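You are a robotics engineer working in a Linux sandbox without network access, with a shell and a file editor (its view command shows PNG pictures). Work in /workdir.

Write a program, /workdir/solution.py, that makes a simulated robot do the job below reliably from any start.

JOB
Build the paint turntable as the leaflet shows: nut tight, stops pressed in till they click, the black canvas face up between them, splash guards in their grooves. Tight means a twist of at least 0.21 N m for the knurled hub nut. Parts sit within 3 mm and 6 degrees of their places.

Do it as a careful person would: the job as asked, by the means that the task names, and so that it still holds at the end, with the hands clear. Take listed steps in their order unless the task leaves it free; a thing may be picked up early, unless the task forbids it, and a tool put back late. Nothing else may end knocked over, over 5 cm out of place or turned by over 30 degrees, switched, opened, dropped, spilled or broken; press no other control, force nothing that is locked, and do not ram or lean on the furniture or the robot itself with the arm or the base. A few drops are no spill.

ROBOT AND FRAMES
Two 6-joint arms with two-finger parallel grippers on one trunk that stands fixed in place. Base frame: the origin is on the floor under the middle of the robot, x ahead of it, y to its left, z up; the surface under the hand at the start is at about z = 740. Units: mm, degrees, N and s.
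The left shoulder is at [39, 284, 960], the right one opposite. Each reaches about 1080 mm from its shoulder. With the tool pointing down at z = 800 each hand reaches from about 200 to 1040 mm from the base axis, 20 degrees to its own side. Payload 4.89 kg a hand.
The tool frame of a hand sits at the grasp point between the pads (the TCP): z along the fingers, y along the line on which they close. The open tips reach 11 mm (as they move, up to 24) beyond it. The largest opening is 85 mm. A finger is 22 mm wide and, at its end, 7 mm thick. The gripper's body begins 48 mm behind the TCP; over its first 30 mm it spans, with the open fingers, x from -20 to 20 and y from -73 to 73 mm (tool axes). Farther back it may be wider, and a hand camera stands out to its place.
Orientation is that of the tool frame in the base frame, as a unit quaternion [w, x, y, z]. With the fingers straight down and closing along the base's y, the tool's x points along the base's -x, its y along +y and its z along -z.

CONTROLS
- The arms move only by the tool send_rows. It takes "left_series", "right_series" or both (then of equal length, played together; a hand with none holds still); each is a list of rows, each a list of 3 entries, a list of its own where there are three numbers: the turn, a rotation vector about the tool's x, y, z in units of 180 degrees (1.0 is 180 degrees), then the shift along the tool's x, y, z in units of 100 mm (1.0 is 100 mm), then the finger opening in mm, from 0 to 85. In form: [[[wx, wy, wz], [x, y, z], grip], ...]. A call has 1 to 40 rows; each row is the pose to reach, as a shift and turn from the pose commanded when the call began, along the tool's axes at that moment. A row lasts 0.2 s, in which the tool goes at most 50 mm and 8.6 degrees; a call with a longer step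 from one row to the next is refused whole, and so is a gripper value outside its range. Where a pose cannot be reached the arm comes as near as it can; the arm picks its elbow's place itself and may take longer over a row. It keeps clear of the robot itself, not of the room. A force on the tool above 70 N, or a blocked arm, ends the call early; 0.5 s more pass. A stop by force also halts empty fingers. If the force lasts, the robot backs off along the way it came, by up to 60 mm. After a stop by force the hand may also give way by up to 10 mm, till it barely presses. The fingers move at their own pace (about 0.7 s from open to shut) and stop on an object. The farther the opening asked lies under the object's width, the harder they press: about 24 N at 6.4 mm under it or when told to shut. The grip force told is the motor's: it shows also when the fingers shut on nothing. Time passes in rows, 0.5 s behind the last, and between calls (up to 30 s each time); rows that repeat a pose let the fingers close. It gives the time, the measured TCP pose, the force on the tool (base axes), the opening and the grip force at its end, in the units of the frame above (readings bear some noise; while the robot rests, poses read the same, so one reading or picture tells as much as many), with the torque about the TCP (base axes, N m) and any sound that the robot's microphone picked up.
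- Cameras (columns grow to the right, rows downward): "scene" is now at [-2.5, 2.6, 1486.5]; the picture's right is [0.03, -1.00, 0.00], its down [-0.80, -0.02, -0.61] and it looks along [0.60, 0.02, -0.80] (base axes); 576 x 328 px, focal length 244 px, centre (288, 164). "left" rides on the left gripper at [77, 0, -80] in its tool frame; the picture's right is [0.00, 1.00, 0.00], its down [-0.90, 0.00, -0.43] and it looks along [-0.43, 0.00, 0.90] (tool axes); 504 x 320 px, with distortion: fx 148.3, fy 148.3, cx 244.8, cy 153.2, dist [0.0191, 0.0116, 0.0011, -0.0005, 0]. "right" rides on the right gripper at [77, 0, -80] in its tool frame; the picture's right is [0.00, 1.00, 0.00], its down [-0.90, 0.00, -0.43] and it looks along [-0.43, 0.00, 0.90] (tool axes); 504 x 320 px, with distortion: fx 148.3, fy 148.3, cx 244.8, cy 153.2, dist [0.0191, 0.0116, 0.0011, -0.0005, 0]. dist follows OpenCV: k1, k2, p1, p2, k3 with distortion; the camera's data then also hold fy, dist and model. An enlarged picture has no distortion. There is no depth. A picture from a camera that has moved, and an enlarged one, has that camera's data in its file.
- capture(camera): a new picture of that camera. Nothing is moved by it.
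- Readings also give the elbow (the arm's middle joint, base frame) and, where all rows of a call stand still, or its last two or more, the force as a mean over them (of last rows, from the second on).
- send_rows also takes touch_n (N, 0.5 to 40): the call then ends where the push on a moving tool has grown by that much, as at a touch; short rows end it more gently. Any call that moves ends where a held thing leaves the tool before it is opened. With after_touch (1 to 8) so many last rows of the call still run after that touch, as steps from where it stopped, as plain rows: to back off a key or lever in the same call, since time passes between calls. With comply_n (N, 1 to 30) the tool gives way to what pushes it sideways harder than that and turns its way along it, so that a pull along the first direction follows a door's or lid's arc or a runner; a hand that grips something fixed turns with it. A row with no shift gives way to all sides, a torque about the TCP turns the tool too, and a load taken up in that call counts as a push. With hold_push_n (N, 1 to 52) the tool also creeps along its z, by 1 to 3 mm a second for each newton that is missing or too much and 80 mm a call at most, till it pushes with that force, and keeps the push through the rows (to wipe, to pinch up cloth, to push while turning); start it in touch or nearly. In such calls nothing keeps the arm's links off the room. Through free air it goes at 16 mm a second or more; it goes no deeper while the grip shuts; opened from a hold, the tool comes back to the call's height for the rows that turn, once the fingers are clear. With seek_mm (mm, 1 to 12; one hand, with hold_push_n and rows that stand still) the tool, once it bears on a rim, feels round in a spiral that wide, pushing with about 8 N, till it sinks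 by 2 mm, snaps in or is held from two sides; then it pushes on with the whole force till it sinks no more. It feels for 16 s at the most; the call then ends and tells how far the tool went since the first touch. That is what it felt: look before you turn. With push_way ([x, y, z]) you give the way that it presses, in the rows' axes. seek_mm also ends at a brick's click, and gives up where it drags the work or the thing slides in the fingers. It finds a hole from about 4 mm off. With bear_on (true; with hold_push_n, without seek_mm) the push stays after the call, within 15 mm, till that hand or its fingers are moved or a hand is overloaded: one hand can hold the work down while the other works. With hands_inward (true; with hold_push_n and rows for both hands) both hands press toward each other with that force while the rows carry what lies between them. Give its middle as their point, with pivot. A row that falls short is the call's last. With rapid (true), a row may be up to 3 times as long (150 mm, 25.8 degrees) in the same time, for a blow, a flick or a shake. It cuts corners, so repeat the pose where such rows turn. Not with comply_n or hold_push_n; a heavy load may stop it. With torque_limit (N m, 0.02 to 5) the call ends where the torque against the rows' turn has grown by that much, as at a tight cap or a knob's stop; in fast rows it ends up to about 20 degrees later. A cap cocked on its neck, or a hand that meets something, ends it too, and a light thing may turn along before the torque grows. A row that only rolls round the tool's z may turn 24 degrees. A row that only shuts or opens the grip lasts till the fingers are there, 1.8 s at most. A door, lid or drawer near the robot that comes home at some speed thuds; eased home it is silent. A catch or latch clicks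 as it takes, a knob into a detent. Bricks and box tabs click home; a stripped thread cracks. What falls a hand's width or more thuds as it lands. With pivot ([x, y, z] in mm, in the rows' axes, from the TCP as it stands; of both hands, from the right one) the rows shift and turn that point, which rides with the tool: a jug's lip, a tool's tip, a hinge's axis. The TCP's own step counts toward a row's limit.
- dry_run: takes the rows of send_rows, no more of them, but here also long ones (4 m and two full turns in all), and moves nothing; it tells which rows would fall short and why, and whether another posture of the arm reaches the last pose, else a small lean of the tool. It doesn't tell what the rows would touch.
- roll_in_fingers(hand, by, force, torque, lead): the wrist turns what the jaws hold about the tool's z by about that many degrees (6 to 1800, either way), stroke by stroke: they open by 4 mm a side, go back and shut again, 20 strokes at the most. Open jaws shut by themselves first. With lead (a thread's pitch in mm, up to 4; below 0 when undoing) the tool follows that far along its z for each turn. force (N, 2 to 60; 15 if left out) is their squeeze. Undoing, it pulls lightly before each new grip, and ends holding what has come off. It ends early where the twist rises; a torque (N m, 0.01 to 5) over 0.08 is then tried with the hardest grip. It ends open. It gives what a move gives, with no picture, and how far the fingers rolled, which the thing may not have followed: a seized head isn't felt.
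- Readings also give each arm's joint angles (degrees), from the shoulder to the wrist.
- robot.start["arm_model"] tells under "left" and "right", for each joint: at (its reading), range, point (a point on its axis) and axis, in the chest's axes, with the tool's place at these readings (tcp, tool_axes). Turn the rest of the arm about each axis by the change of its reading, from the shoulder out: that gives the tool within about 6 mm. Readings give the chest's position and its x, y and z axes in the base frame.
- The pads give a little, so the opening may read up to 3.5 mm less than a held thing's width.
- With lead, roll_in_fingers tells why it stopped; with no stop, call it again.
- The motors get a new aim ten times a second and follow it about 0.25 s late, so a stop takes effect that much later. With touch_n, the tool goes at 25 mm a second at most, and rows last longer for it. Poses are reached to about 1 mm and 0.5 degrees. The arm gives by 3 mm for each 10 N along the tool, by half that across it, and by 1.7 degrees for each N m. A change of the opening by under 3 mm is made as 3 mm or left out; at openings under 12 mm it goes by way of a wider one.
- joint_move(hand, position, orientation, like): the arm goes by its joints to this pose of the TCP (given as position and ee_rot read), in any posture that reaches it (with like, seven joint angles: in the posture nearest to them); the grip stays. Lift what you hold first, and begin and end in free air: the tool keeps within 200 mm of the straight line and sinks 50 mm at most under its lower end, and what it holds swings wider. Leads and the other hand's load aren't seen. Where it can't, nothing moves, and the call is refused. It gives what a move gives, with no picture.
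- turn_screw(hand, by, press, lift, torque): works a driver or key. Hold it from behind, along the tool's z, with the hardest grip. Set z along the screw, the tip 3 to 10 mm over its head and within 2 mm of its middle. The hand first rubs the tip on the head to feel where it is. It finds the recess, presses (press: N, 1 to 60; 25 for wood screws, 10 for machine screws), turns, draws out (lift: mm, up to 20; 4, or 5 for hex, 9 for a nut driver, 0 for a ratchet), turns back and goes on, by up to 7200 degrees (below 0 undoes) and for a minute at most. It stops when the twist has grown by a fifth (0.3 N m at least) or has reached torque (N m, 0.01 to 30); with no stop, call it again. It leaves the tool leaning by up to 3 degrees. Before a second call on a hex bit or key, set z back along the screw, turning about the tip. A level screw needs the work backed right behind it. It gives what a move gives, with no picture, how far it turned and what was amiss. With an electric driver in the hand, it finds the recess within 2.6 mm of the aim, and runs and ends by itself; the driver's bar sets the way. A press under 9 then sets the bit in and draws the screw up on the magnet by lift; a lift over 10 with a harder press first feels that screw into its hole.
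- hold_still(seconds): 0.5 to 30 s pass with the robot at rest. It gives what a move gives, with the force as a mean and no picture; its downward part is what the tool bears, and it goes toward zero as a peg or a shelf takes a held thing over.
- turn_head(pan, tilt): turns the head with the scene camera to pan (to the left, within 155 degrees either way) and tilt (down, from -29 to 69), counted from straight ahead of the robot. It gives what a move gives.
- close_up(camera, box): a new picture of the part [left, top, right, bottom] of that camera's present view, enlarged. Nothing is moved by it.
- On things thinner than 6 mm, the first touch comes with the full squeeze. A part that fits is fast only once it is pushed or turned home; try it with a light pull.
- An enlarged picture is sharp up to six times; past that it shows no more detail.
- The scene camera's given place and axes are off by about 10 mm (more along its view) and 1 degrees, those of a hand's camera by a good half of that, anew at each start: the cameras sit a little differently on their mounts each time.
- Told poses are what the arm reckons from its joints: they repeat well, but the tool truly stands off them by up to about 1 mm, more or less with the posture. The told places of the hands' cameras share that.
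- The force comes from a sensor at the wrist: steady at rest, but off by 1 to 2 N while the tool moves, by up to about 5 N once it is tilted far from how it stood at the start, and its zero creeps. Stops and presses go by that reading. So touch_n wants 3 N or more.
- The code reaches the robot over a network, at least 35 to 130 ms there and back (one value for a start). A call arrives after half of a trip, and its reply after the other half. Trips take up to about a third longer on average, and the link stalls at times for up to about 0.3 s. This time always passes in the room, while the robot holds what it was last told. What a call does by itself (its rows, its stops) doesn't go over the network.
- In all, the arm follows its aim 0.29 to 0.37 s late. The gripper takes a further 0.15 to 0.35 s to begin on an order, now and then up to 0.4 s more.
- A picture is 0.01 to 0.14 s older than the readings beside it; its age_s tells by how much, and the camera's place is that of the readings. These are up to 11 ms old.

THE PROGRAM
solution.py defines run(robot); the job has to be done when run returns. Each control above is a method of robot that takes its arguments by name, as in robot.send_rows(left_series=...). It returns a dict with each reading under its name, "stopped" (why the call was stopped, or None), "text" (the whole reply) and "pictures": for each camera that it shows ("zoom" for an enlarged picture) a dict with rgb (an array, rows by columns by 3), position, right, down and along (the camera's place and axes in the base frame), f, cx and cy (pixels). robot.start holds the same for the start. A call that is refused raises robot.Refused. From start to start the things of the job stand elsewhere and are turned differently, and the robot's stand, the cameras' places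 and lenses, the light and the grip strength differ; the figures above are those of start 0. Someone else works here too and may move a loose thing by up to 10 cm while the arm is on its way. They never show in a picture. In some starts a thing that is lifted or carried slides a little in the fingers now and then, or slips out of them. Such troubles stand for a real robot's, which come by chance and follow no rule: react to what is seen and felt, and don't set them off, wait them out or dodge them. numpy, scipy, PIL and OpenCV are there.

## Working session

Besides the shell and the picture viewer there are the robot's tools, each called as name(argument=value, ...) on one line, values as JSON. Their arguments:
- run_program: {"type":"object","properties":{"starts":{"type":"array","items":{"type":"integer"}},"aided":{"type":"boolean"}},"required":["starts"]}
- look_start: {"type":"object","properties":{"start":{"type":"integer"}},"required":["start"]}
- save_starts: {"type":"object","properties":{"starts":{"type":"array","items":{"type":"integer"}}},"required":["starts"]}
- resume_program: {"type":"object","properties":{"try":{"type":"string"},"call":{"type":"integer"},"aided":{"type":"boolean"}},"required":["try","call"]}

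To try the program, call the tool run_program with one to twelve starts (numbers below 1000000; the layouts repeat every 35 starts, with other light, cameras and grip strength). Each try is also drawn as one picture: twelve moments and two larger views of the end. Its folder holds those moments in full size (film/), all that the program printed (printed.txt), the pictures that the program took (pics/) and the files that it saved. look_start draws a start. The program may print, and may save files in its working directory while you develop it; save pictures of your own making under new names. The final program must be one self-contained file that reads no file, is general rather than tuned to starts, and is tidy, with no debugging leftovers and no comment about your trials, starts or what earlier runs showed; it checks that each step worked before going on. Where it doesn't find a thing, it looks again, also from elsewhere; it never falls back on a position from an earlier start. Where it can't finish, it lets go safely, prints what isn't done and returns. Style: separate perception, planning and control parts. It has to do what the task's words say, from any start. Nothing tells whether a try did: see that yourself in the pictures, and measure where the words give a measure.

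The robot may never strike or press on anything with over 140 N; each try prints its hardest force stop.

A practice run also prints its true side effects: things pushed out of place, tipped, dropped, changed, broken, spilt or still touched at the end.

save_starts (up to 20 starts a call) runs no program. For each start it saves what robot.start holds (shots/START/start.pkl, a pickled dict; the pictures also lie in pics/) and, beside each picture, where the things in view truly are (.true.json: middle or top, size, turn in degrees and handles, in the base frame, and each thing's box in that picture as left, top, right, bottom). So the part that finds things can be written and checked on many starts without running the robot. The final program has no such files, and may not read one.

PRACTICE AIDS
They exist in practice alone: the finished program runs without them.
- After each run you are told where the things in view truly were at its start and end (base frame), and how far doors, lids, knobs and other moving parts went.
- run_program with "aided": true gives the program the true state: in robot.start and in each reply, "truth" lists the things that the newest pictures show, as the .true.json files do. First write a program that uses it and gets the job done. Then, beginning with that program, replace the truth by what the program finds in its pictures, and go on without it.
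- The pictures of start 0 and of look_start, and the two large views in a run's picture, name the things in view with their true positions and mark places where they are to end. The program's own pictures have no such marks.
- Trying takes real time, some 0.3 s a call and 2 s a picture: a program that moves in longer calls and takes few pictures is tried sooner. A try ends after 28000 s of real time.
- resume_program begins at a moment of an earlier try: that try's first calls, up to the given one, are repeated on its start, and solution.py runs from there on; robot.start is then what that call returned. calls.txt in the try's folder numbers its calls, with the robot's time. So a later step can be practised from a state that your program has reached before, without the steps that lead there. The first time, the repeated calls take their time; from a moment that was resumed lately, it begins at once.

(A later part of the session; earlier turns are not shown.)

```bash
cd /workdir; for n in 015 016 017 018 019 020; do echo "=== $n"; sed -n '/^def run/,$p' runs/${n}_start18/solution.py | cut -c1-260 | head -42; echo ---; cut -c1-230 runs/${n}_start18/printed.txt | head -22; done | cut -c1-260 | head -230
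```

```text
=== 015
def run(robot):
    L,R=Arm(robot,'left'),Arm(robot,'right'); L.grip=24; R.grip=46
    S=vec(655,-10.4,0)
    L.go(tool_down([655,-10.4,860]))
    L.go(tool_down([655,-10.4,835]),step=2,touch_n=3); L.say('down')
    L.jaws(44); L.go(L.aim.raised(60))
    t=tool_down([0,0,0],-90,45); t.p=vec(655,-10.4+85,797)-t.R[:,2]*24
    print(solve_joints('left',t))
    L.grip=34; L.travel(t.raised(40)); L.go(t,step=5,touch_n=5); L.say('hold'); L.look(S+[0,0,820],3)
    R.travel(tool_down([655,-10.4,843]),z=920); R.say('at nut')
    for k in range(6):
        r=R.read(robot.roll_in_fingers(hand='right',by=720,lead=1.5,force=15,torque=0.28)); R.aim=R.pose; R.say('roll'); L.read(r); L.say('   L')
        L.look(S+[0,0,820],4); print(tr(L.truth,'nut','e hub','cross'))
        if r['fingers rolled']<700: break
    print(r['text'])
---
  181 down l [654.7 -10.2 843.3] w 32.0 gf 27.4 F [0.2 0.3 0.9] T [-0.01 -0.02  0.02] stopped in row 11 (left hand): touch
[  2.23366353  38.33959288 104.43920094 145.01076191  45.04351741
 -86.8427211 ]
  191 hold l [655.4  91.5 813.9] w 34.0 gf 0.0 F [-0.8  1.6 -0.4] T [-0.13 -0.02  0.12] 
  195 at nut r [655.1 -10.3 842.9] w 46.4 gf 0.2 F [ 0.2 -0.1 -0.2] T [0.01 0.02 0.01] 
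  248 roll r [656.  -10.6 841. ] w 48.0 gf 0.0 F [0.1 0.  0.1] T [0.01 0.02 0.  ] fingers rolled: 720.0 | strokes: 6
  248    L l [655.3  91.6 813.9] w 34.0 gf 0.1 F [-0.8  0.9 -0.2] T [-0.08 -0.04  0.1 ] fingers rolled: 720.0 | strokes: 6
ntable hub [655, -11, 797] y85 t0 z[768, 825] ;  cross arm [655, -11, 799] y-5 t0 z[792, 806] ;  cross arm [655, -11, 799] y87 t0 z[792, 806] ; ed hub nut [655, -11, 821] y1 t0 z[814, 828]
  304 roll r [655.1 -10.1 838.7] w 48.0 gf 0.0 F [ 0.2  0.1 -0.5] T [-0.01  0.03  0.01] fingers rolled: 720.0 | strokes: 6
  304    L l [655.3  91.6 813.9] w 34.0 gf 0.0 F [-0.6  1.2 -0.5] T [-0.13 -0.02  0.08] fingers rolled: 720.0 | strokes: 6
ntable hub [655, -11, 797] y85 t0 z[768, 825] ;  cross arm [655, -11, 799] y-5 t0 z[792, 806] ;  cross arm [655, -11, 799] y87 t0 z[792, 806] ; ed hub nut [655, -11, 818] y1 t0 z[811, 825]
  358 roll r [654.7  -9.  836.6] w 48.0 gf 0.1 F [ 0.9  0.4 -0.4] T [-0.05  0.11  0.  ] fingers rolled: 720.0 | strokes: 6
  358    L l [655.3  91.6 813.9] w 34.0 gf 0.1 F [-0.4  1.5 -0.5] T [-0.16  0.    0.07] fingers rolled: 720.0 | strokes: 6
ntable hub [655, -10, 797] y85 t0 z[768, 825] ;  cross arm [655, -10, 799] y-5 t0 z[792, 806] ;  cross arm [655, -10, 799] y87 t0 z[792, 806] ; ed hub nut [655, -10, 815] y3 t0 z[808, 822]
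  373 roll r [654.6  -8.7 837. ] w 48.4 gf 0.1 F [ 0.4 -0.7 -0.2] T [0.09 0.06 0.  ] fingers rolled: 9.0 | strokes: 2 | stopped: the twist at the wrist rose to the torque asked for
  373    L l [655.3  91.6 813.9] w 34.0 gf 0.1 F [-0.8  1.2 -0.7] T [-0.12 -0.01  0.11] fingers rolled: 9.0 | strokes: 2 | stopped: the twist at the wrist rose to the torque asked for
ntable hub [655, -10, 797] y88 t0 z[768, 825] ;  cross arm [654, -10, 799] y-1 t0 z[792, 806] ;  cross arm [655, -10, 799] y90 t0 z[792, 806] ; ed hub nut [655, -10, 815] y-12 t0 z[808, 822]
time_s: 372.9
left_position: [655.3, 91.6, 813.9]
left_ee_rot: [0.269, 0.655, 0.653, -0.27]
left_force: [-0.8, 1.2, -0.7]
left_mean force: [-0.74, 1.3, -0.63]
=== 016
def run(robot):
    L,R=Arm(robot,'left'),Arm(robot,'right')
    R.travel(tool_down([450,-420,1150]))
    S=vec(655,-10,0)
    def find(arm,name,near):
        T=arm.truth['things'] if isinstance(arm.truth,dict) else arm.truth
        return min((t for t in T if name in t['name']),key=lambda t:np.hypot(t['centre'][0]-near[0],t['centre'][1]-near[1]))
    def pick(P,dia,tipz,name,square=False):
        t=tool_down([P[0],P[1],tipz+tip_reach(dia)])
        L.grip=min(85,dia+12); L.travel(t.raised(100)); L.look(P,1.5); o=find(L,name,P)
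        t=tool_down([*o['centre'][:2],tipz+tip_reach(dia)],wrap(o['yaw'],90) if square else 0); L.go(t.raised(50))
        L.go(t,step=5,touch_n=6); L.jaws(dia-8); L.go(t.raised(50),step=15); L.say('lifted')
    def put(dia,tipz,name,h=45):
        t=tool_down([S[0],S[1],tipz+tip_reach(dia)])
        L.travel(t.raised(h)); L.go(t.raised(-3),step=3,touch_n=4); L.say('down')
        L.jaws(dia+10); L.go(t.shifted([0,0,60])); L.look(S+[0,0,tipz+10],5); print(tr(L.truth,name))
    pick([841,121,759],34,753,'washer'); put(34,757,'wash')
    pick([351,44,745],40,742,'bearing'); put(40,761,'bear')
    pick([452,41,768],56,746,'e hub',True); put(56,776,'hub')
    L.travel(tool_down([450,380,950]))
    def bar(C,yaw,off,lean,pyaw,name):
        d=heading(yaw); t=tool_down([0,0,0],yaw,lean); t.p=vec(C[0],C[1],742+11*math.sin(math.radians(lean)))-off*d-t.R[:,2]*25
        R.grip=38; R.travel(R.reachable(t.raised(40)),z=920)
        R.go(t,step=5,touch_n=6); R.jaws(16); R.say('grip'); R.go(t.shifted([0,0,8]));  R.go(t.shifted([-10,-20,12])); R.go(R.reachable(R.aim.raised(50)),step=15)
        rel=upright(C[0],C[1],740,yaw).inv()@t
        t=upright(S[0],S[1],794,pyaw)@rel
        R.travel(t.raised(45),z=920); R.look(S+[0,0,827],4)
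        R.go(t.raised(-4),step=2,touch_n=3); R.say('down')
        R.jaws(36); R.go(t.raised(60)); R.look(S+[0,0,800],3); print(tr(R.truth,name,'e hub'))
    bar((939,-91),4,50,0,0,'orange')
    bar((990,-38),0,80,20,-90,'green')
    R.travel(tool_down([450,-420,1150]),z=950)
    pick([841,49,759],34,753,'washer'); put(34,810,'wash')
    pick([262,43,747],32,742,'nut'); put(32,818,'nut')
    t=tool_down([0,0,0],-90,45); t.p=vec(655,-10.4+85,799)-t.R[:,2]*24
    L.grip=32; L.travel(t.raised(40)); L.go(t,step=5,touch_n=5); L.say('hold')
    R.grip=46; R.travel(tool_down([655,-10.2,845]),z=920); R.say('at nut')
    for k in range(3):
        r=R.read(robot.roll_in_fingers(hand='right',by=1800,lead=1.5,force=15,torque=0.3)); R.aim=R.pose; R.say('roll'); L.read(r); L.say('   L')
        L.look(S+[0,0,820],4); print(tr(L.truth,'nut','e hub','cross'))
        if r['stopped']: break
---
   14 lifted l [840.9 121.5 827. ] w 34.0 gf 27.1 F [ 0.2 -0.1 -0.3] T [0.03 0.03 0.01] 
   22 down l [655.2  -9.9 779.7] w 34.0 gf 27.4 F [-0.2 -0.1  0.9] T [ 0.06 -0.03  0.04] stopped in row 16 (left hand): touch
ide washer [655, -11, 758] y180 t0 z[757, 759] ; ide washer [841, 49, 759] y180 t0 z[758, 760]
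   37 lifted l [350.6  44.1 815.1] w 31.6 gf 0.1 F [ 0.  -0.2 -0.2] T [0.05 0.01 0.01] 
   46 down l [655.1 -10.4 781.6] w 32.0 gf 0.1 F [-0.7  0.2  1.9] T [ 0.01 -0.08  0.04] 
st bearing [299, 9, 745] y-18 t0 z[740, 751]
   59 lifted l [452.3  40.9 816.1] w 56.0 gf 27.6 F [-0.1  0.2 -0.8] T [-0.03 -0.04 -0.01] 
   67 down l [655.3 -10.2 794.7] w 56.0 gf 27.8 F [-0.2  0.2  1. ] T [ 0.03 -0.05  0.03] stopped in row 16 (left hand): touch
ntable hub [655, -11, 797] y90 t0 z[768, 825] ; ed hub nut [262, 43, 747] y0 t0 z[740, 754]
   85 grip r [889.5 -94.6 766.6] w 24.0 gf 26.8 F [ 0.3 -0.3 -0.3] T [0.03 0.12 0.  ] 
  100 down r [605.4  -9.6 818.6] w 24.0 gf 26.9 F [ 0.3 -0.6  0.7] T [0.04 0.05 0.01] stopped in row 25 (right hand): touch
ntable hub [655, -10, 797] y90 t0 z[768, 825] ;  cross arm [656, -10, 799] y0 t0 z[792, 806]
  112 grip r [901.1 -38.3 769.1] w 24.0 gf 28.1 F [-1.2 -0.7  2. ] T [ 0.   -0.03  0.02] 
  128 down r [655.   78.3 827.3] w 24.0 gf 27.9 F [ 0.6  0.1 -1. ] T [ 0.08  0.08 -0.04] stopped in row 23 (right hand): touch
ntable hub [655, -11, 797] y90 t0 z[768, 825] ;  cross arm [655, -11, 799] y90 t0 z[792, 806]
  153 lifted l [841.1  49.8 826.3] w 34.0 gf 27.4 F [ 0.   0.2 -0.5] T [-0.01 -0.01  0.  ] 
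  160 down l [655.3  -9.6 830.5] w 34.0 gf 27.0 F [0.2 0.3 0. ] T [-0.03  0.03  0.02] 
ide washer [655, -11, 758] y180 t0 z[757, 759] ; ide washer [655, -10, 807] y-180 t0 z[806, 808]
  177 lifted l [261.8  42.8 815.7] w 32.0 gf 27.0 F [ 0.1 -0.1 -0.4] T [0.04 0.02 0.  ] 
  188 down l [655.4 -10.7 842.9] w 32.0 gf 27.6 F [0.2 0.3 1.1] T [0.   0.02 0.  ] stopped in row 16 (left hand): touch
ed hub nut [655, -11, 824] y-1 t0 z[817, 831]
  197 hold l [654.7  91.3 816.1] w 32.0 gf 0.0 F [-1.   1.5  0.1] T [-0.09 -0.04  0.13] 
=== 017
def run(robot):
    L,R=Arm(robot,'left'),Arm(robot,'right'); L.grip=32; R.grip=48
    S=vec(655,-10,0)
    R.go(R.aim.raised(70)); R.travel(tool_down([450,-420,1150]))
    L.go(L.aim.raised(50))
    def find(arm,name,near):
        T=arm.truth['things'] if isinstance(arm.truth,dict) else arm.truth
        return min((t for t in T if name in t['name']),key=lambda t:np.hypot(t['centre'][0]-near[0],t['centre'][1]-near[1]))
    for k,x in enumerate((446,392,338,284)):
        t=tool_down([x,135,755.5+tip_reach(26)])
        L.grip=40; L.travel(t.raised(50)); L.look(vec(x,135,764),5)
        L.go(t,step=5,touch_n=6); L.jaws(18); L.go(t.raised(40),step=10); L.say('lifted'); L.look(L.pose([0,0,20]),6)
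        L.travel(tool_down([655,-10,900])); L.look(S+[0,0,806],1.5)
        o=find(L,'orange' if k%2==0 else 'green',S); d=heading(o['yaw']+(180 if k>1 else 0)); H=S+82*d
        t=tool_down([H[0],H[1],807.5+tip_reach(26)]); L.go(t.raised(30)); L.look(H+[0,0,806],6)
        L.go(t.raised(-2),step=2,touch_n=3); L.say('touch'); print(tr(L.last['truth'],'e hub'))
        if k==0:
            for j in range(14):
                L.go(L.aim.raised(-1.2),hold=2); L.say('step')
                if 'click' in L.last['text'] or L.force[2]>32: break
            L.look(H+[0,0,806],4); print(tr(L.truth,'stop','e hub','cross'))
        else:
            L.follow([L.aim],hold=10,hold_push_n=25); L.say('push')
            L.look(H+[0,0,806],4); print(tr(L.truth,'stop','e hub','cross'))
        L.jaws(40); L.go(t.raised(50)); L.look(H+[0,0,806],4); print(tr(L.truth,'stop','e hub','cross'))
---
  392 lifted l [445.8 135.2 819.9] w 26.0 gf 27.0 F [ 0.1  0.1 -1.1] T [0.02 0.02 0.  ] 
  402 touch l [737.8 -11.3 829.8] w 26.0 gf 27.6 F [0.2 0.1 0.8] T [ 0.   -0.02  0.03] 
ntable hub [656, -10, 797] y88 t3 z[767, 827]
  403 step l [738.  -11.1 828.9] w 26.0 gf 27.3 F [1.5 0.2 1.7] T [-0.01 -0.08  0.03] 
  405 step l [738.2 -11.4 828.2] w 26.0 gf 27.1 F [3.9 0.2 2.6] T [ 0.   -0.07  0.03] 
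  406 step l [738.4 -11.4 827.8] w 26.0 gf 28.0 F [3.6 0.2 3. ] T [ 0.01 -0.11  0.03] 
  407 step l [738.4 -11.3 827.2] w 26.0 gf 27.4 F [3.6 0.4 4.5] T [-0.02 -0.01  0.04] 
  408 step l [738.5 -11.4 826.7] w 26.0 gf 27.3 F [3.1 0.1 5.1] T [ 0.04 -0.02  0.04] 
  410 step l [738.7 -11.5 825.5] w 26.0 gf 27.4 F [2.7 0.9 6.5] T [-0.03 -0.03  0.03] 
  411 step l [738.8 -11.6 825.2] w 26.0 gf 27.4 F [2.6 0.4 7.5] T [0.05 0.   0.03] 
  412 step l [738.8 -11.8 825. ] w 26.0 gf 27.7 F [2.5 0.8 8.8] T [0.02 0.02 0.03] 
  414 step l [739.  -11.4 824.5] w 26.0 gf 26.8 F [ 3.8  1.2 11.2] T [ 0.03 -0.05  0.02] 
  415 step l [739.1 -11.6 824.1] w 26.0 gf 27.2 F [ 4.1  1.3 12.7] T [0.03 0.03 0.01] 
  416 step l [739.2 -11.2 823.8] w 26.0 gf 27.6 F [ 3.8  0.6 14.8] T [-0.02 -0.03  0.04] 
  417 step l [739.2 -11.6 823.6] w 26.0 gf 27.3 F [ 3.   1.  14.9] T [ 0.   -0.02  0.02] 
  419 step l [739.5 -11.6 822.5] w 26.0 gf 27.8 F [ 2.6  1.3 16.9] T [ 0.06 -0.03  0.  ] heard: snap
  420 step l [739.5 -11.4 822.2] w 26.0 gf 27.7 F [ 2.3  0.7 18.6] T [ 0.03 -0.05  0.05] 
ntable hub [657, -10, 797] y89 t7 z[765, 829] ;  cross arm [658, -11, 799] y-1 t7 z[780, 818] ;  cross arm [658, -10, 799] y91 t7 z[790, 808] ; anvas stop [740, -12, 803] y-180 t5 z[785, 822] ; anvas stop [392, 135, 761] y180 t0 z
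ntable hub [657, -10, 797] y89 t4 z[766, 827] ;  cross arm [657, -11, 799] y-1 t4 z[785, 814] ;  cross arm [657, -10, 799] y91 t4 z[791, 807] ; anvas stop [739, -12, 807] y-180 t4 z[789, 825] ; anvas stop [392, 135, 761] y180 t0 z
  437 lifted l [392.4 134.8 820.1] w 26.0 gf 27.9 F [-0.1  0.1 -0.7] T [ 0.01 -0.03 -0.01] 
  448 touch l [653.7  72.8 836.6] w 26.0 gf 27.4 F [0.  0.2 0.9] T [-0.03  0.    0.02] stopped in row 15 (left hand): touch
ntable hub [656, -9, 797] y89 t5 z[766, 828]
=== 018
def run(robot):
    L,R=Arm(robot,'left'),Arm(robot,'right'); L.grip=24; R.grip=48
    t=tool_down([360,-53,841-24+tip_reach(5)])
    L.travel(t.raised(70),z=930); L.look(vec(360,-53,841),3); L.look(vec(470,-53,841),6)
    L.go(t,step=5,touch_n=5); L.jaws(0); L.say('grip'); L.go(t.raised(30),step=5); L.go(t.raised(130),step=20); L.say('lifted')
    L.look(L.pose([-110,0,0]),5);L.look(L.pose([-110,0,90]),5); L.look(L.pose([50,0,90]),2); print(tr(L.truth,'guard'))
    seat=tool_down([655,112.5,t.p[2]+11]); top=seat.raised(70)
    L.go(top.raised(60)); L.go(top.raised(4)); L.look(vec(775,112.5,827),6); L.look(vec(540,112.5,827),6)
    for dx,dy in ((0,0),(0,1),(0,-1),(1,0),(-1,0),(0,1.6),(0,-1.6),(1.6,0),(-1.6,0),(0,0)):
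        s=top.shifted([dx,dy,0]); L.go(s.raised(4)); e=s.inv()@L.pose; print('off',dx,dy,'err',(L.pose.p-s.p).round(1),rotvec_of(e.R).round(2))
        L.go(s.raised(-8),step=1,touch_n=3); e=s.inv()@L.pose; print('   end',(L.pose.p-s.p).round(1),rotvec_of(e.R).round(2),L.force,L.torque,bool(L.last['stopped']))
        L.look(vec(775,112.5,827),6); print('   ',[ (x['centre'],x['yaw'],x['tilt']) for x in (L.truth['things'] if isinstance(L.truth,dict) else L.truth) if 'guard' in x['name'] and x['centre'][0]>600])
        L.go(s.raised(5),step=3)
    L.go(seat.raised(-3),step=3,touch_n=6); L.say('seat'); L.jaws(20); L.go(seat.raised(60)); L.look(vec(775,112.5,827),3); print(tr(L.truth,'guard'))
---
  528 grip l [360.5 -53.1 842.3] w 4.8 gf 25.4 F [0.2 0.6 0. ] T [0.   0.   0.04] 
  531 lifted l [359.8 -53.  972.5] w 4.8 gf 25.6 F [ 0.4 -0.1 -1.2] T [0.01 0.03 0.01] 
lash guard [359, -53, 924] y180 t0 z[876, 971] ; lash guard [360, -88, 793] y180 t0 z[746, 841] ; lash guard [360, -123, 793] y180 t0 z[746, 841] ; lash guard [360, -158, 793] y180 t0 z[746, 841]
off 0 0 err [-0.1  0.   4.4] [ 0.   -0.11 -0.46]
   end [ 0.1  0.  -8. ] [ 0.   -0.11 -0.23] [ 0.2  0.3 -0.6] [-0.03  0.04  0.01] False
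    [([654.0, 112.0, 867.0], -180.0, 0)]
off 0 1 err [0.1 0.1 4.6] [ 0.   -0.11 -0.34]
   end [ 0.2 -0.3 -8.2] [ 0.11 -0.11 -0.23] [ 0.3 -0.5 -0.7] [-0.07  0.02 -0.05] False
    [([655.0, 113.0, 866.0], -180.0, 0)]
off 0 -1 err [-0.5  0.2  4.4] [ 0.   -0.11 -0.34]
   end [-0.1  0.3 -3.3] [-0.11  0.   -0.23] [0.7 0.4 0.6] [ 0.07  0.12 -0.03] True
    [([654.0, 112.0, 871.0], -180.0, 0)]
off 1 0 err [-0.1 -0.4  4.2] [ 0.   -0.11  0.23]
   end [ 0.3 -0.4 -8.2] [ 0.   -0.11  0.11] [-0.1  0.1 -0.4] [ 0.03 -0.02  0.03] False
    [([656.0, 112.0, 866.0], 180.0, 0)]
off -1 0 err [0.2 0.5 3.7] [ 0.   -0.11  0.11]
   end [ 0.4  0.4 -2.8] [0.   0.   0.23] [ 0.8 -0.1  0. ] [0.04 0.02 0.02] True
    [([654.0, 113.0, 872.0], 180.0, 0)]
off 0 1.6 err [-0.1  1.   4.4] [ 0.   -0.11 -0.34]
   end [0.2 1.  0.2] [ 0.   -0.34 -0.46] [-0.1  0.1  0.1] [ 0.01 -0.07  0.02] True
    [([655.0, 115.0, 875.0], -180.0, 0)]
off 0 -1.6 err [-0.2 -0.1  3.4] [0.   0.34 0.23]
=== 019
def run(robot):
    L,R=Arm(robot,'left'),Arm(robot,'right'); L.grip=32; R.grip=48
    S=vec(655,-10.5,0)
    def spin(a0,a1):
        P=lambda a: tool_down(S+94*heading(a)+[0,0,797+24.5],a-180)
        L.grip=36; L.travel(P(a0).raised(45)); L.look(S+94*heading(a0)+[0,0,806],4); L.go(P(a0),step=5,touch_n=4); L.jaws(28)
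        L.follow([P(a) for a in np.linspace(a0,a1,16)[1:]],hold=2); L.say('spun'); L.jaws(36); L.go(L.aim.raised(45),step=10); L.look(S+[0,0,806],2); print(tr(L.truth,'cross','canv'))
    spin(92,50)
    sd=-1
    tip=vec(976-50,72+75-20,789)
    t=level_tool([0,0,0],-70,12,sd); t.p=tip-t.R[:,2]*20+[0,0,4]
    back=t.shifted(-45*heading(-70))
    L.grip=52; L.go(L.aim.at_height(950)); L.arc(back.raised(130)); L.look(tip,2); L.go(back,step=15,touch_n=8); L.say('back'); L.look(tip,3)
    L.go(t,step=5,touch_n=5); L.say('in'); L.look(tip,3); L.jaws(10); L.say('grip'); L.look(tip,3); print(tr(L.truth,'primed'))
    L.go(t.raised(40),step=5); L.say('up'); L.look(tip+[50,-50,40],1.5); print(tr(L.truth,'primed'))
    L.go(t.raised(160),step=20)
    mid=level_tool([780,130,970],-70,24,sd); L.follow([mid,level_tool([720,100,970],-110,24,sd)],step=25,turn=3); L.say('mid')
    L.go(level_tool([660,70,880],-110,0,sd),step=25,turn=3); L.say('over'); L.look(L.pose([0,0,60]),1.3); print(tr(L.truth,'primed','cross'))
    print(L.q, L.pose.R)
---
  533 spun l [715.3  61.7 821.2] w 27.6 gf 0.2 F [-0.1  0.5 -0.2] T [-0.06 -0.02  0.  ] 
 cross arm [655, -11, 799] y-41 t0 z[792, 806] ;  cross arm [655, -11, 799] y51 t0 z[792, 806] ; med canvas [976, 72, 789] y-180 t0 z[780, 798] ; anvas stop [717, -64, 813] y140 t0 z[796, 830] ; anvas stop [707, 52, 815] y138 t0 z
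  548 back l [904.5 187.2 796.9] w 51.6 gf 0.0 F [-1.   1.4 -0.9] T [-0.11  0.01  0.09] 
  551 in l [919.3 144.8 796.9] w 51.6 gf 0.0 F [-0.9  2.2 -1. ] T [-0.14  0.    0.04] 
  553 grip l [918.8 145.  797.7] w 17.2 gf 20.1 F [-1.2  1.3  0.9] T [-0.5  -0.13 -0.07] 
med canvas [978, 70, 792] y-179 t2 z[779, 805]
  555 up l [919.7 145.  836.9] w 14.8 gf 15.3 F [-1.2  1.6 -2.4] T [-0.1   0.04  0.07] 
med canvas [978, 71, 819] y-179 t12 z[791, 847]
  563 mid l [719.9  98.5 971.3] w 14.8 gf 15.7 F [-0.6  2.1 -1.9] T [-0.09  0.1   0.23] 
  566 over l [659.5  69.7 879.5] w 14.8 gf 14.8 F [-0.5  2.4 -2.3] T [-0.01  0.18  0.23] 
 cross arm [655, -11, 799] y-41 t0 z[792, 806] ;  cross arm [655, -11, 799] y51 t0 z[792, 806] ; med canvas [656, -26, 880] y141 t0 z[870, 889]
[ -0.9  56.3  67.2  33.5  21.  -89.9] [[-9.38949524e-01 -1.39292351e-03 -3.44052107e-01]
 [ 3.44052107e-01  2.47163870e-04 -9.38950524e-01]
 [ 1.39292351e-03 -9.99998999e-01  2.47163870e-04]]
=== 020
def run(robot):
    L,R=Arm(robot,'left'),Arm(robot,'right'); L.grip=0; R.grip=85
    S=vec(655,-10.5,0)
```

```bash
cd /workdir; sed -n '22,60p' runs/017_start18/printed.txt | cut -c1-330; echo; sed -n '/^def run/,$p' runs/020_start18/solution.py | cut -c1-240;  cut -c1-300 runs/020_start18/printed.txt | head -30; grep -l "right_series=.*left_series\|left_series=.*right_series" runs/*/solution.py
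```

```text
ntable hub [656, -9, 797] y89 t5 z[766, 828]
  450 push l [655.2  74.1 822.2] w 26.0 gf 27.4 F [-2.3 10.4 22.8] T [-0.08  0.07 -0.07] 
ntable hub [655, -8, 797] y89 t7 z[765, 829] ;  cross arm [655, -8, 799] y-1 t7 z[789, 810] ;  cross arm [655, -7, 799] y91 t7 z[780, 819] ; anvas stop [737, -8, 812] y180 t7 z[793, 830] ; anvas stop [655, 74, 805] y179 t3 z[787, 823] ; anvas stop [338, 135, 761] y180 t0 z[744, 778]
ntable hub [655, -9, 797] y88 t4 z[766, 828] ;  cross arm [655, -9, 799] y-2 t4 z[789, 809] ;  cross arm [655, -9, 799] y90 t4 z[785, 813] ; anvas stop [737, -10, 812] y179 t4 z[794, 830] ; anvas stop [656, 73, 809] y178 t4 z[791, 827] ; anvas stop [338, 135, 761] y180 t0 z[744, 778]
  467 lifted l [338.2 134.9 819.9] w 26.0 gf 27.2 F [ 0.  -0.1 -0.4] T [0.02 0.02 0.01] 
  479 touch l [573.3  -7.3 830.9] w 26.0 gf 27.5 F [-0.4 -0.1  0.3] T [0.05 0.01 0.03] 
ntable hub [654, -9, 797] y89 t3 z[766, 827]
  482 push l [571.7  -8.2 818.5] w 26.0 gf 27.5 F [-7.9 -1.1 19.2] T [-0.04  0.19  0.01] heard: snap
ntable hub [652, -10, 797] y89 t7 z[765, 829] ;  cross arm [652, -10, 799] y-1 t7 z[780, 819] ;  cross arm [652, -10, 799] y91 t7 z[789, 809] ; anvas stop [731, -11, 823] y180 t7 z[805, 842] ; anvas stop [649, 71, 813] y179 t7 z[795, 832] ; anvas stop [570, -9, 803] y180 t7 z[785, 822]
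ntable hub [654, -10, 797] y89 t2 z[767, 827] ;  cross arm [654, -10, 799] y-1 t2 z[791, 808] ;  cross arm [654, -10, 799] y91 t2 z[789, 810] ; anvas stop [735, -11, 815] y180 t2 z[797, 832] ; anvas stop [653, 72, 812] y179 t2 z[795, 830] ; anvas stop [573, -8, 812] y180 t2 z[795, 830]
  498 lifted l [283.7 135.  819.6] w 26.0 gf 27.9 F [ 0.4  0.5 -0.4] T [-0.03  0.05  0.01] 
  510 touch l [656.  -92.  830.5] w 26.0 gf 27.8 F [-0.1 -0.6  1. ] T [-0.03 -0.03  0.03] 
ntable hub [654, -11, 797] y90 t2 z[767, 827]
  513 push l [657.9 -94.4 821.5] w 26.4 gf 27.4 F [-0.8 -5.  25.1] T [0.35 0.11 0.04] heard: snap
ntable hub [655, -13, 797] y91 t7 z[765, 829] ;  cross arm [655, -13, 799] y1 t7 z[791, 808] ;  cross arm [655, -13, 799] y92 t7 z[780, 818] ; anvas stop [736, -14, 813] y-178 t7 z[795, 832] ; anvas stop [651, 65, 824] y-180 t7 z[806, 843] ; anvas stop [574, -16, 813] y-179 t7 z[795, 832]
ntable hub [655, -11, 797] y91 t0 z[768, 825] ;  cross arm [655, -11, 799] y1 t0 z[792, 806] ;  cross arm [655, -11, 799] y92 t0 z[792, 806] ; anvas stop [736, -10, 813] y-178 t0 z[796, 830] ; anvas stop [651, 70, 815] y-180 t0 z[798, 832] ; anvas stop [574, -12, 813] y-179 t0 z[796, 830]

def run(robot):
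    L,R=Arm(robot,'left'),Arm(robot,'right'); L.grip=0; R.grip=85
    S=vec(655,-10.5,0)
    L.jaws(0); L.say('grip')
    t=L.pose.turned([0,0,-0.8],vec(656,-26,0)).shifted([-0.5,15.3,0])
    L.go(t.raised(-32),step=10)
    R.travel(tool_down([700,-60,930],30),z=1000); R.look(S+[0,0,850],2);print(tr(R.truth,'primed','stop'))
    L.go(t.raised(-60),step=2,touch_n=3); L.say('down'); R.look(S+[0,0,830],2);print(tr(R.truth,'primed','stop','e hub'))
    L.jaws(30); L.say('open'); R.look(S+[0,0,830],2);print(tr(R.truth,'primed','stop','e hub'))
    L.go(L.aim.shifted(-45*heading(-110)),step=5,touch_n=4); L.say('out'); L.go(L.aim.raised(130)); R.look(S+[0,0,830],2);print(tr(R.truth,'primed','stop','e hub'))
    R.travel(tool_down([450,-420,1150]),z=1000)
    L.arc(tool_down([660,100,950]))
    def spin(a0,a1):
        P=lambda a: tool_down(S+94*heading(a)+[0,0,797+24.5],a-180)
        L.grip=36; L.travel(P(a0).raised(45)); L.look(S+94*heading(a0)+[0,0,806],4); L.go(P(a0),step=5,touch_n=4); L.jaws(28)
        L.follow([P(a) for a in np.linspace(a0,a1,16)[1:]],hold=2); L.say('spun'); L.jaws(36); L.go(L.aim.raised(45),step=10); L.look(S+[0,0,806],2); print(tr(L.truth,'cross','canv'))
    spin(50.5,90)
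  567 grip l [659.3  69.9 879.2] w 14.0 gf 27.8 F [-0.7  2.7 -2.1] T [0.02 0.17 0.29] 
med canvas [657, -11, 847] y140 t0 z[837, 857] ; anvas stop [717, -64, 813] y140 t0 z[796, 830] ; anvas stop [707, 52, 815] y138 t0 z[797, 832] ; anvas stop [594, 42, 814] y140 t0 z[797, 831] ; anvas stop [604, -74, 813] y139 t0 z[796, 830]
  576 down l [660.4  85.4 823.9] w 14.0 gf 27.9 F [-0.9  2.4 -0.8] T [-0.14  0.2   0.31] stopped in row 14 (left hand): touch
ntable hub [655, -11, 797] y49 t0 z[768, 826] ; med canvas [657, -11, 824] y140 t0 z[815, 833] ; anvas stop [717, -64, 813] y140 t0 z[796, 830] ; anvas stop [707, 52, 814] y138 t0 z[797, 831] ; anvas stop [594, 42, 814] y140 t0 z[796, 831] ; anvas stop [604, -73, 814] y139 t0 z[797, 831]
  578 open l [660.4  85.4 823.9] w 30.4 gf 0.1 F [-0.9  2.  -1.3] T [-0.12  0.19  0.31] 
ntable hub [655, -11, 797] y49 t0 z[768, 825] ; med canvas [657, -11, 826] y140 t0 z[816, 836] ; anvas stop [717, -64, 813] y140 t0 z[796, 830] ; anvas stop [707, 52, 814] y138 t0 z[797, 832] ; anvas stop [594, 42, 814] y140 t0 z[797, 831] ; anvas stop [604, -74, 813] y139 t0 z[796, 830]
  580 out l [676.4 127.9 824.2] w 30.4 gf 0.1 F [-1.3  1.8 -1.3] T [-0.11  0.16  0.28] 
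ntable hub [655, -11, 797] y49 t0 z[768, 825] ; med canvas [657, -11, 826] y140 t0 z[816, 836] ; anvas stop [717, -64, 813] y140 t0 z[796, 830] ; anvas stop [707, 52, 814] y138 t0 z[797, 832] ; anvas stop [594, 42, 814] y140 t0 z[797, 831] ; anvas stop [604, -74, 813] y139 t0 z[796, 830]
  608 spun l [654.4  84.3 822.4] w 28.1 gf 0.2 F [ 0.5 -0.3 -0.5] T [0.07 0.05 0.02] 
 cross arm [654, -10, 799] y-3 t0 z[792, 806] ;  cross arm [654, -10, 799] y89 t0 z[792, 806] ; med canvas [655, -10, 826] y178 t0 z[816, 836] ; anvas stop [735, -15, 813] y178 t0 z[796, 830] ; anvas stop [656, 71, 814] y176 t0 z[797, 832] ; anvas stop [573, -6, 813] y177 t0 z[796, 830] ; anvas stop
```

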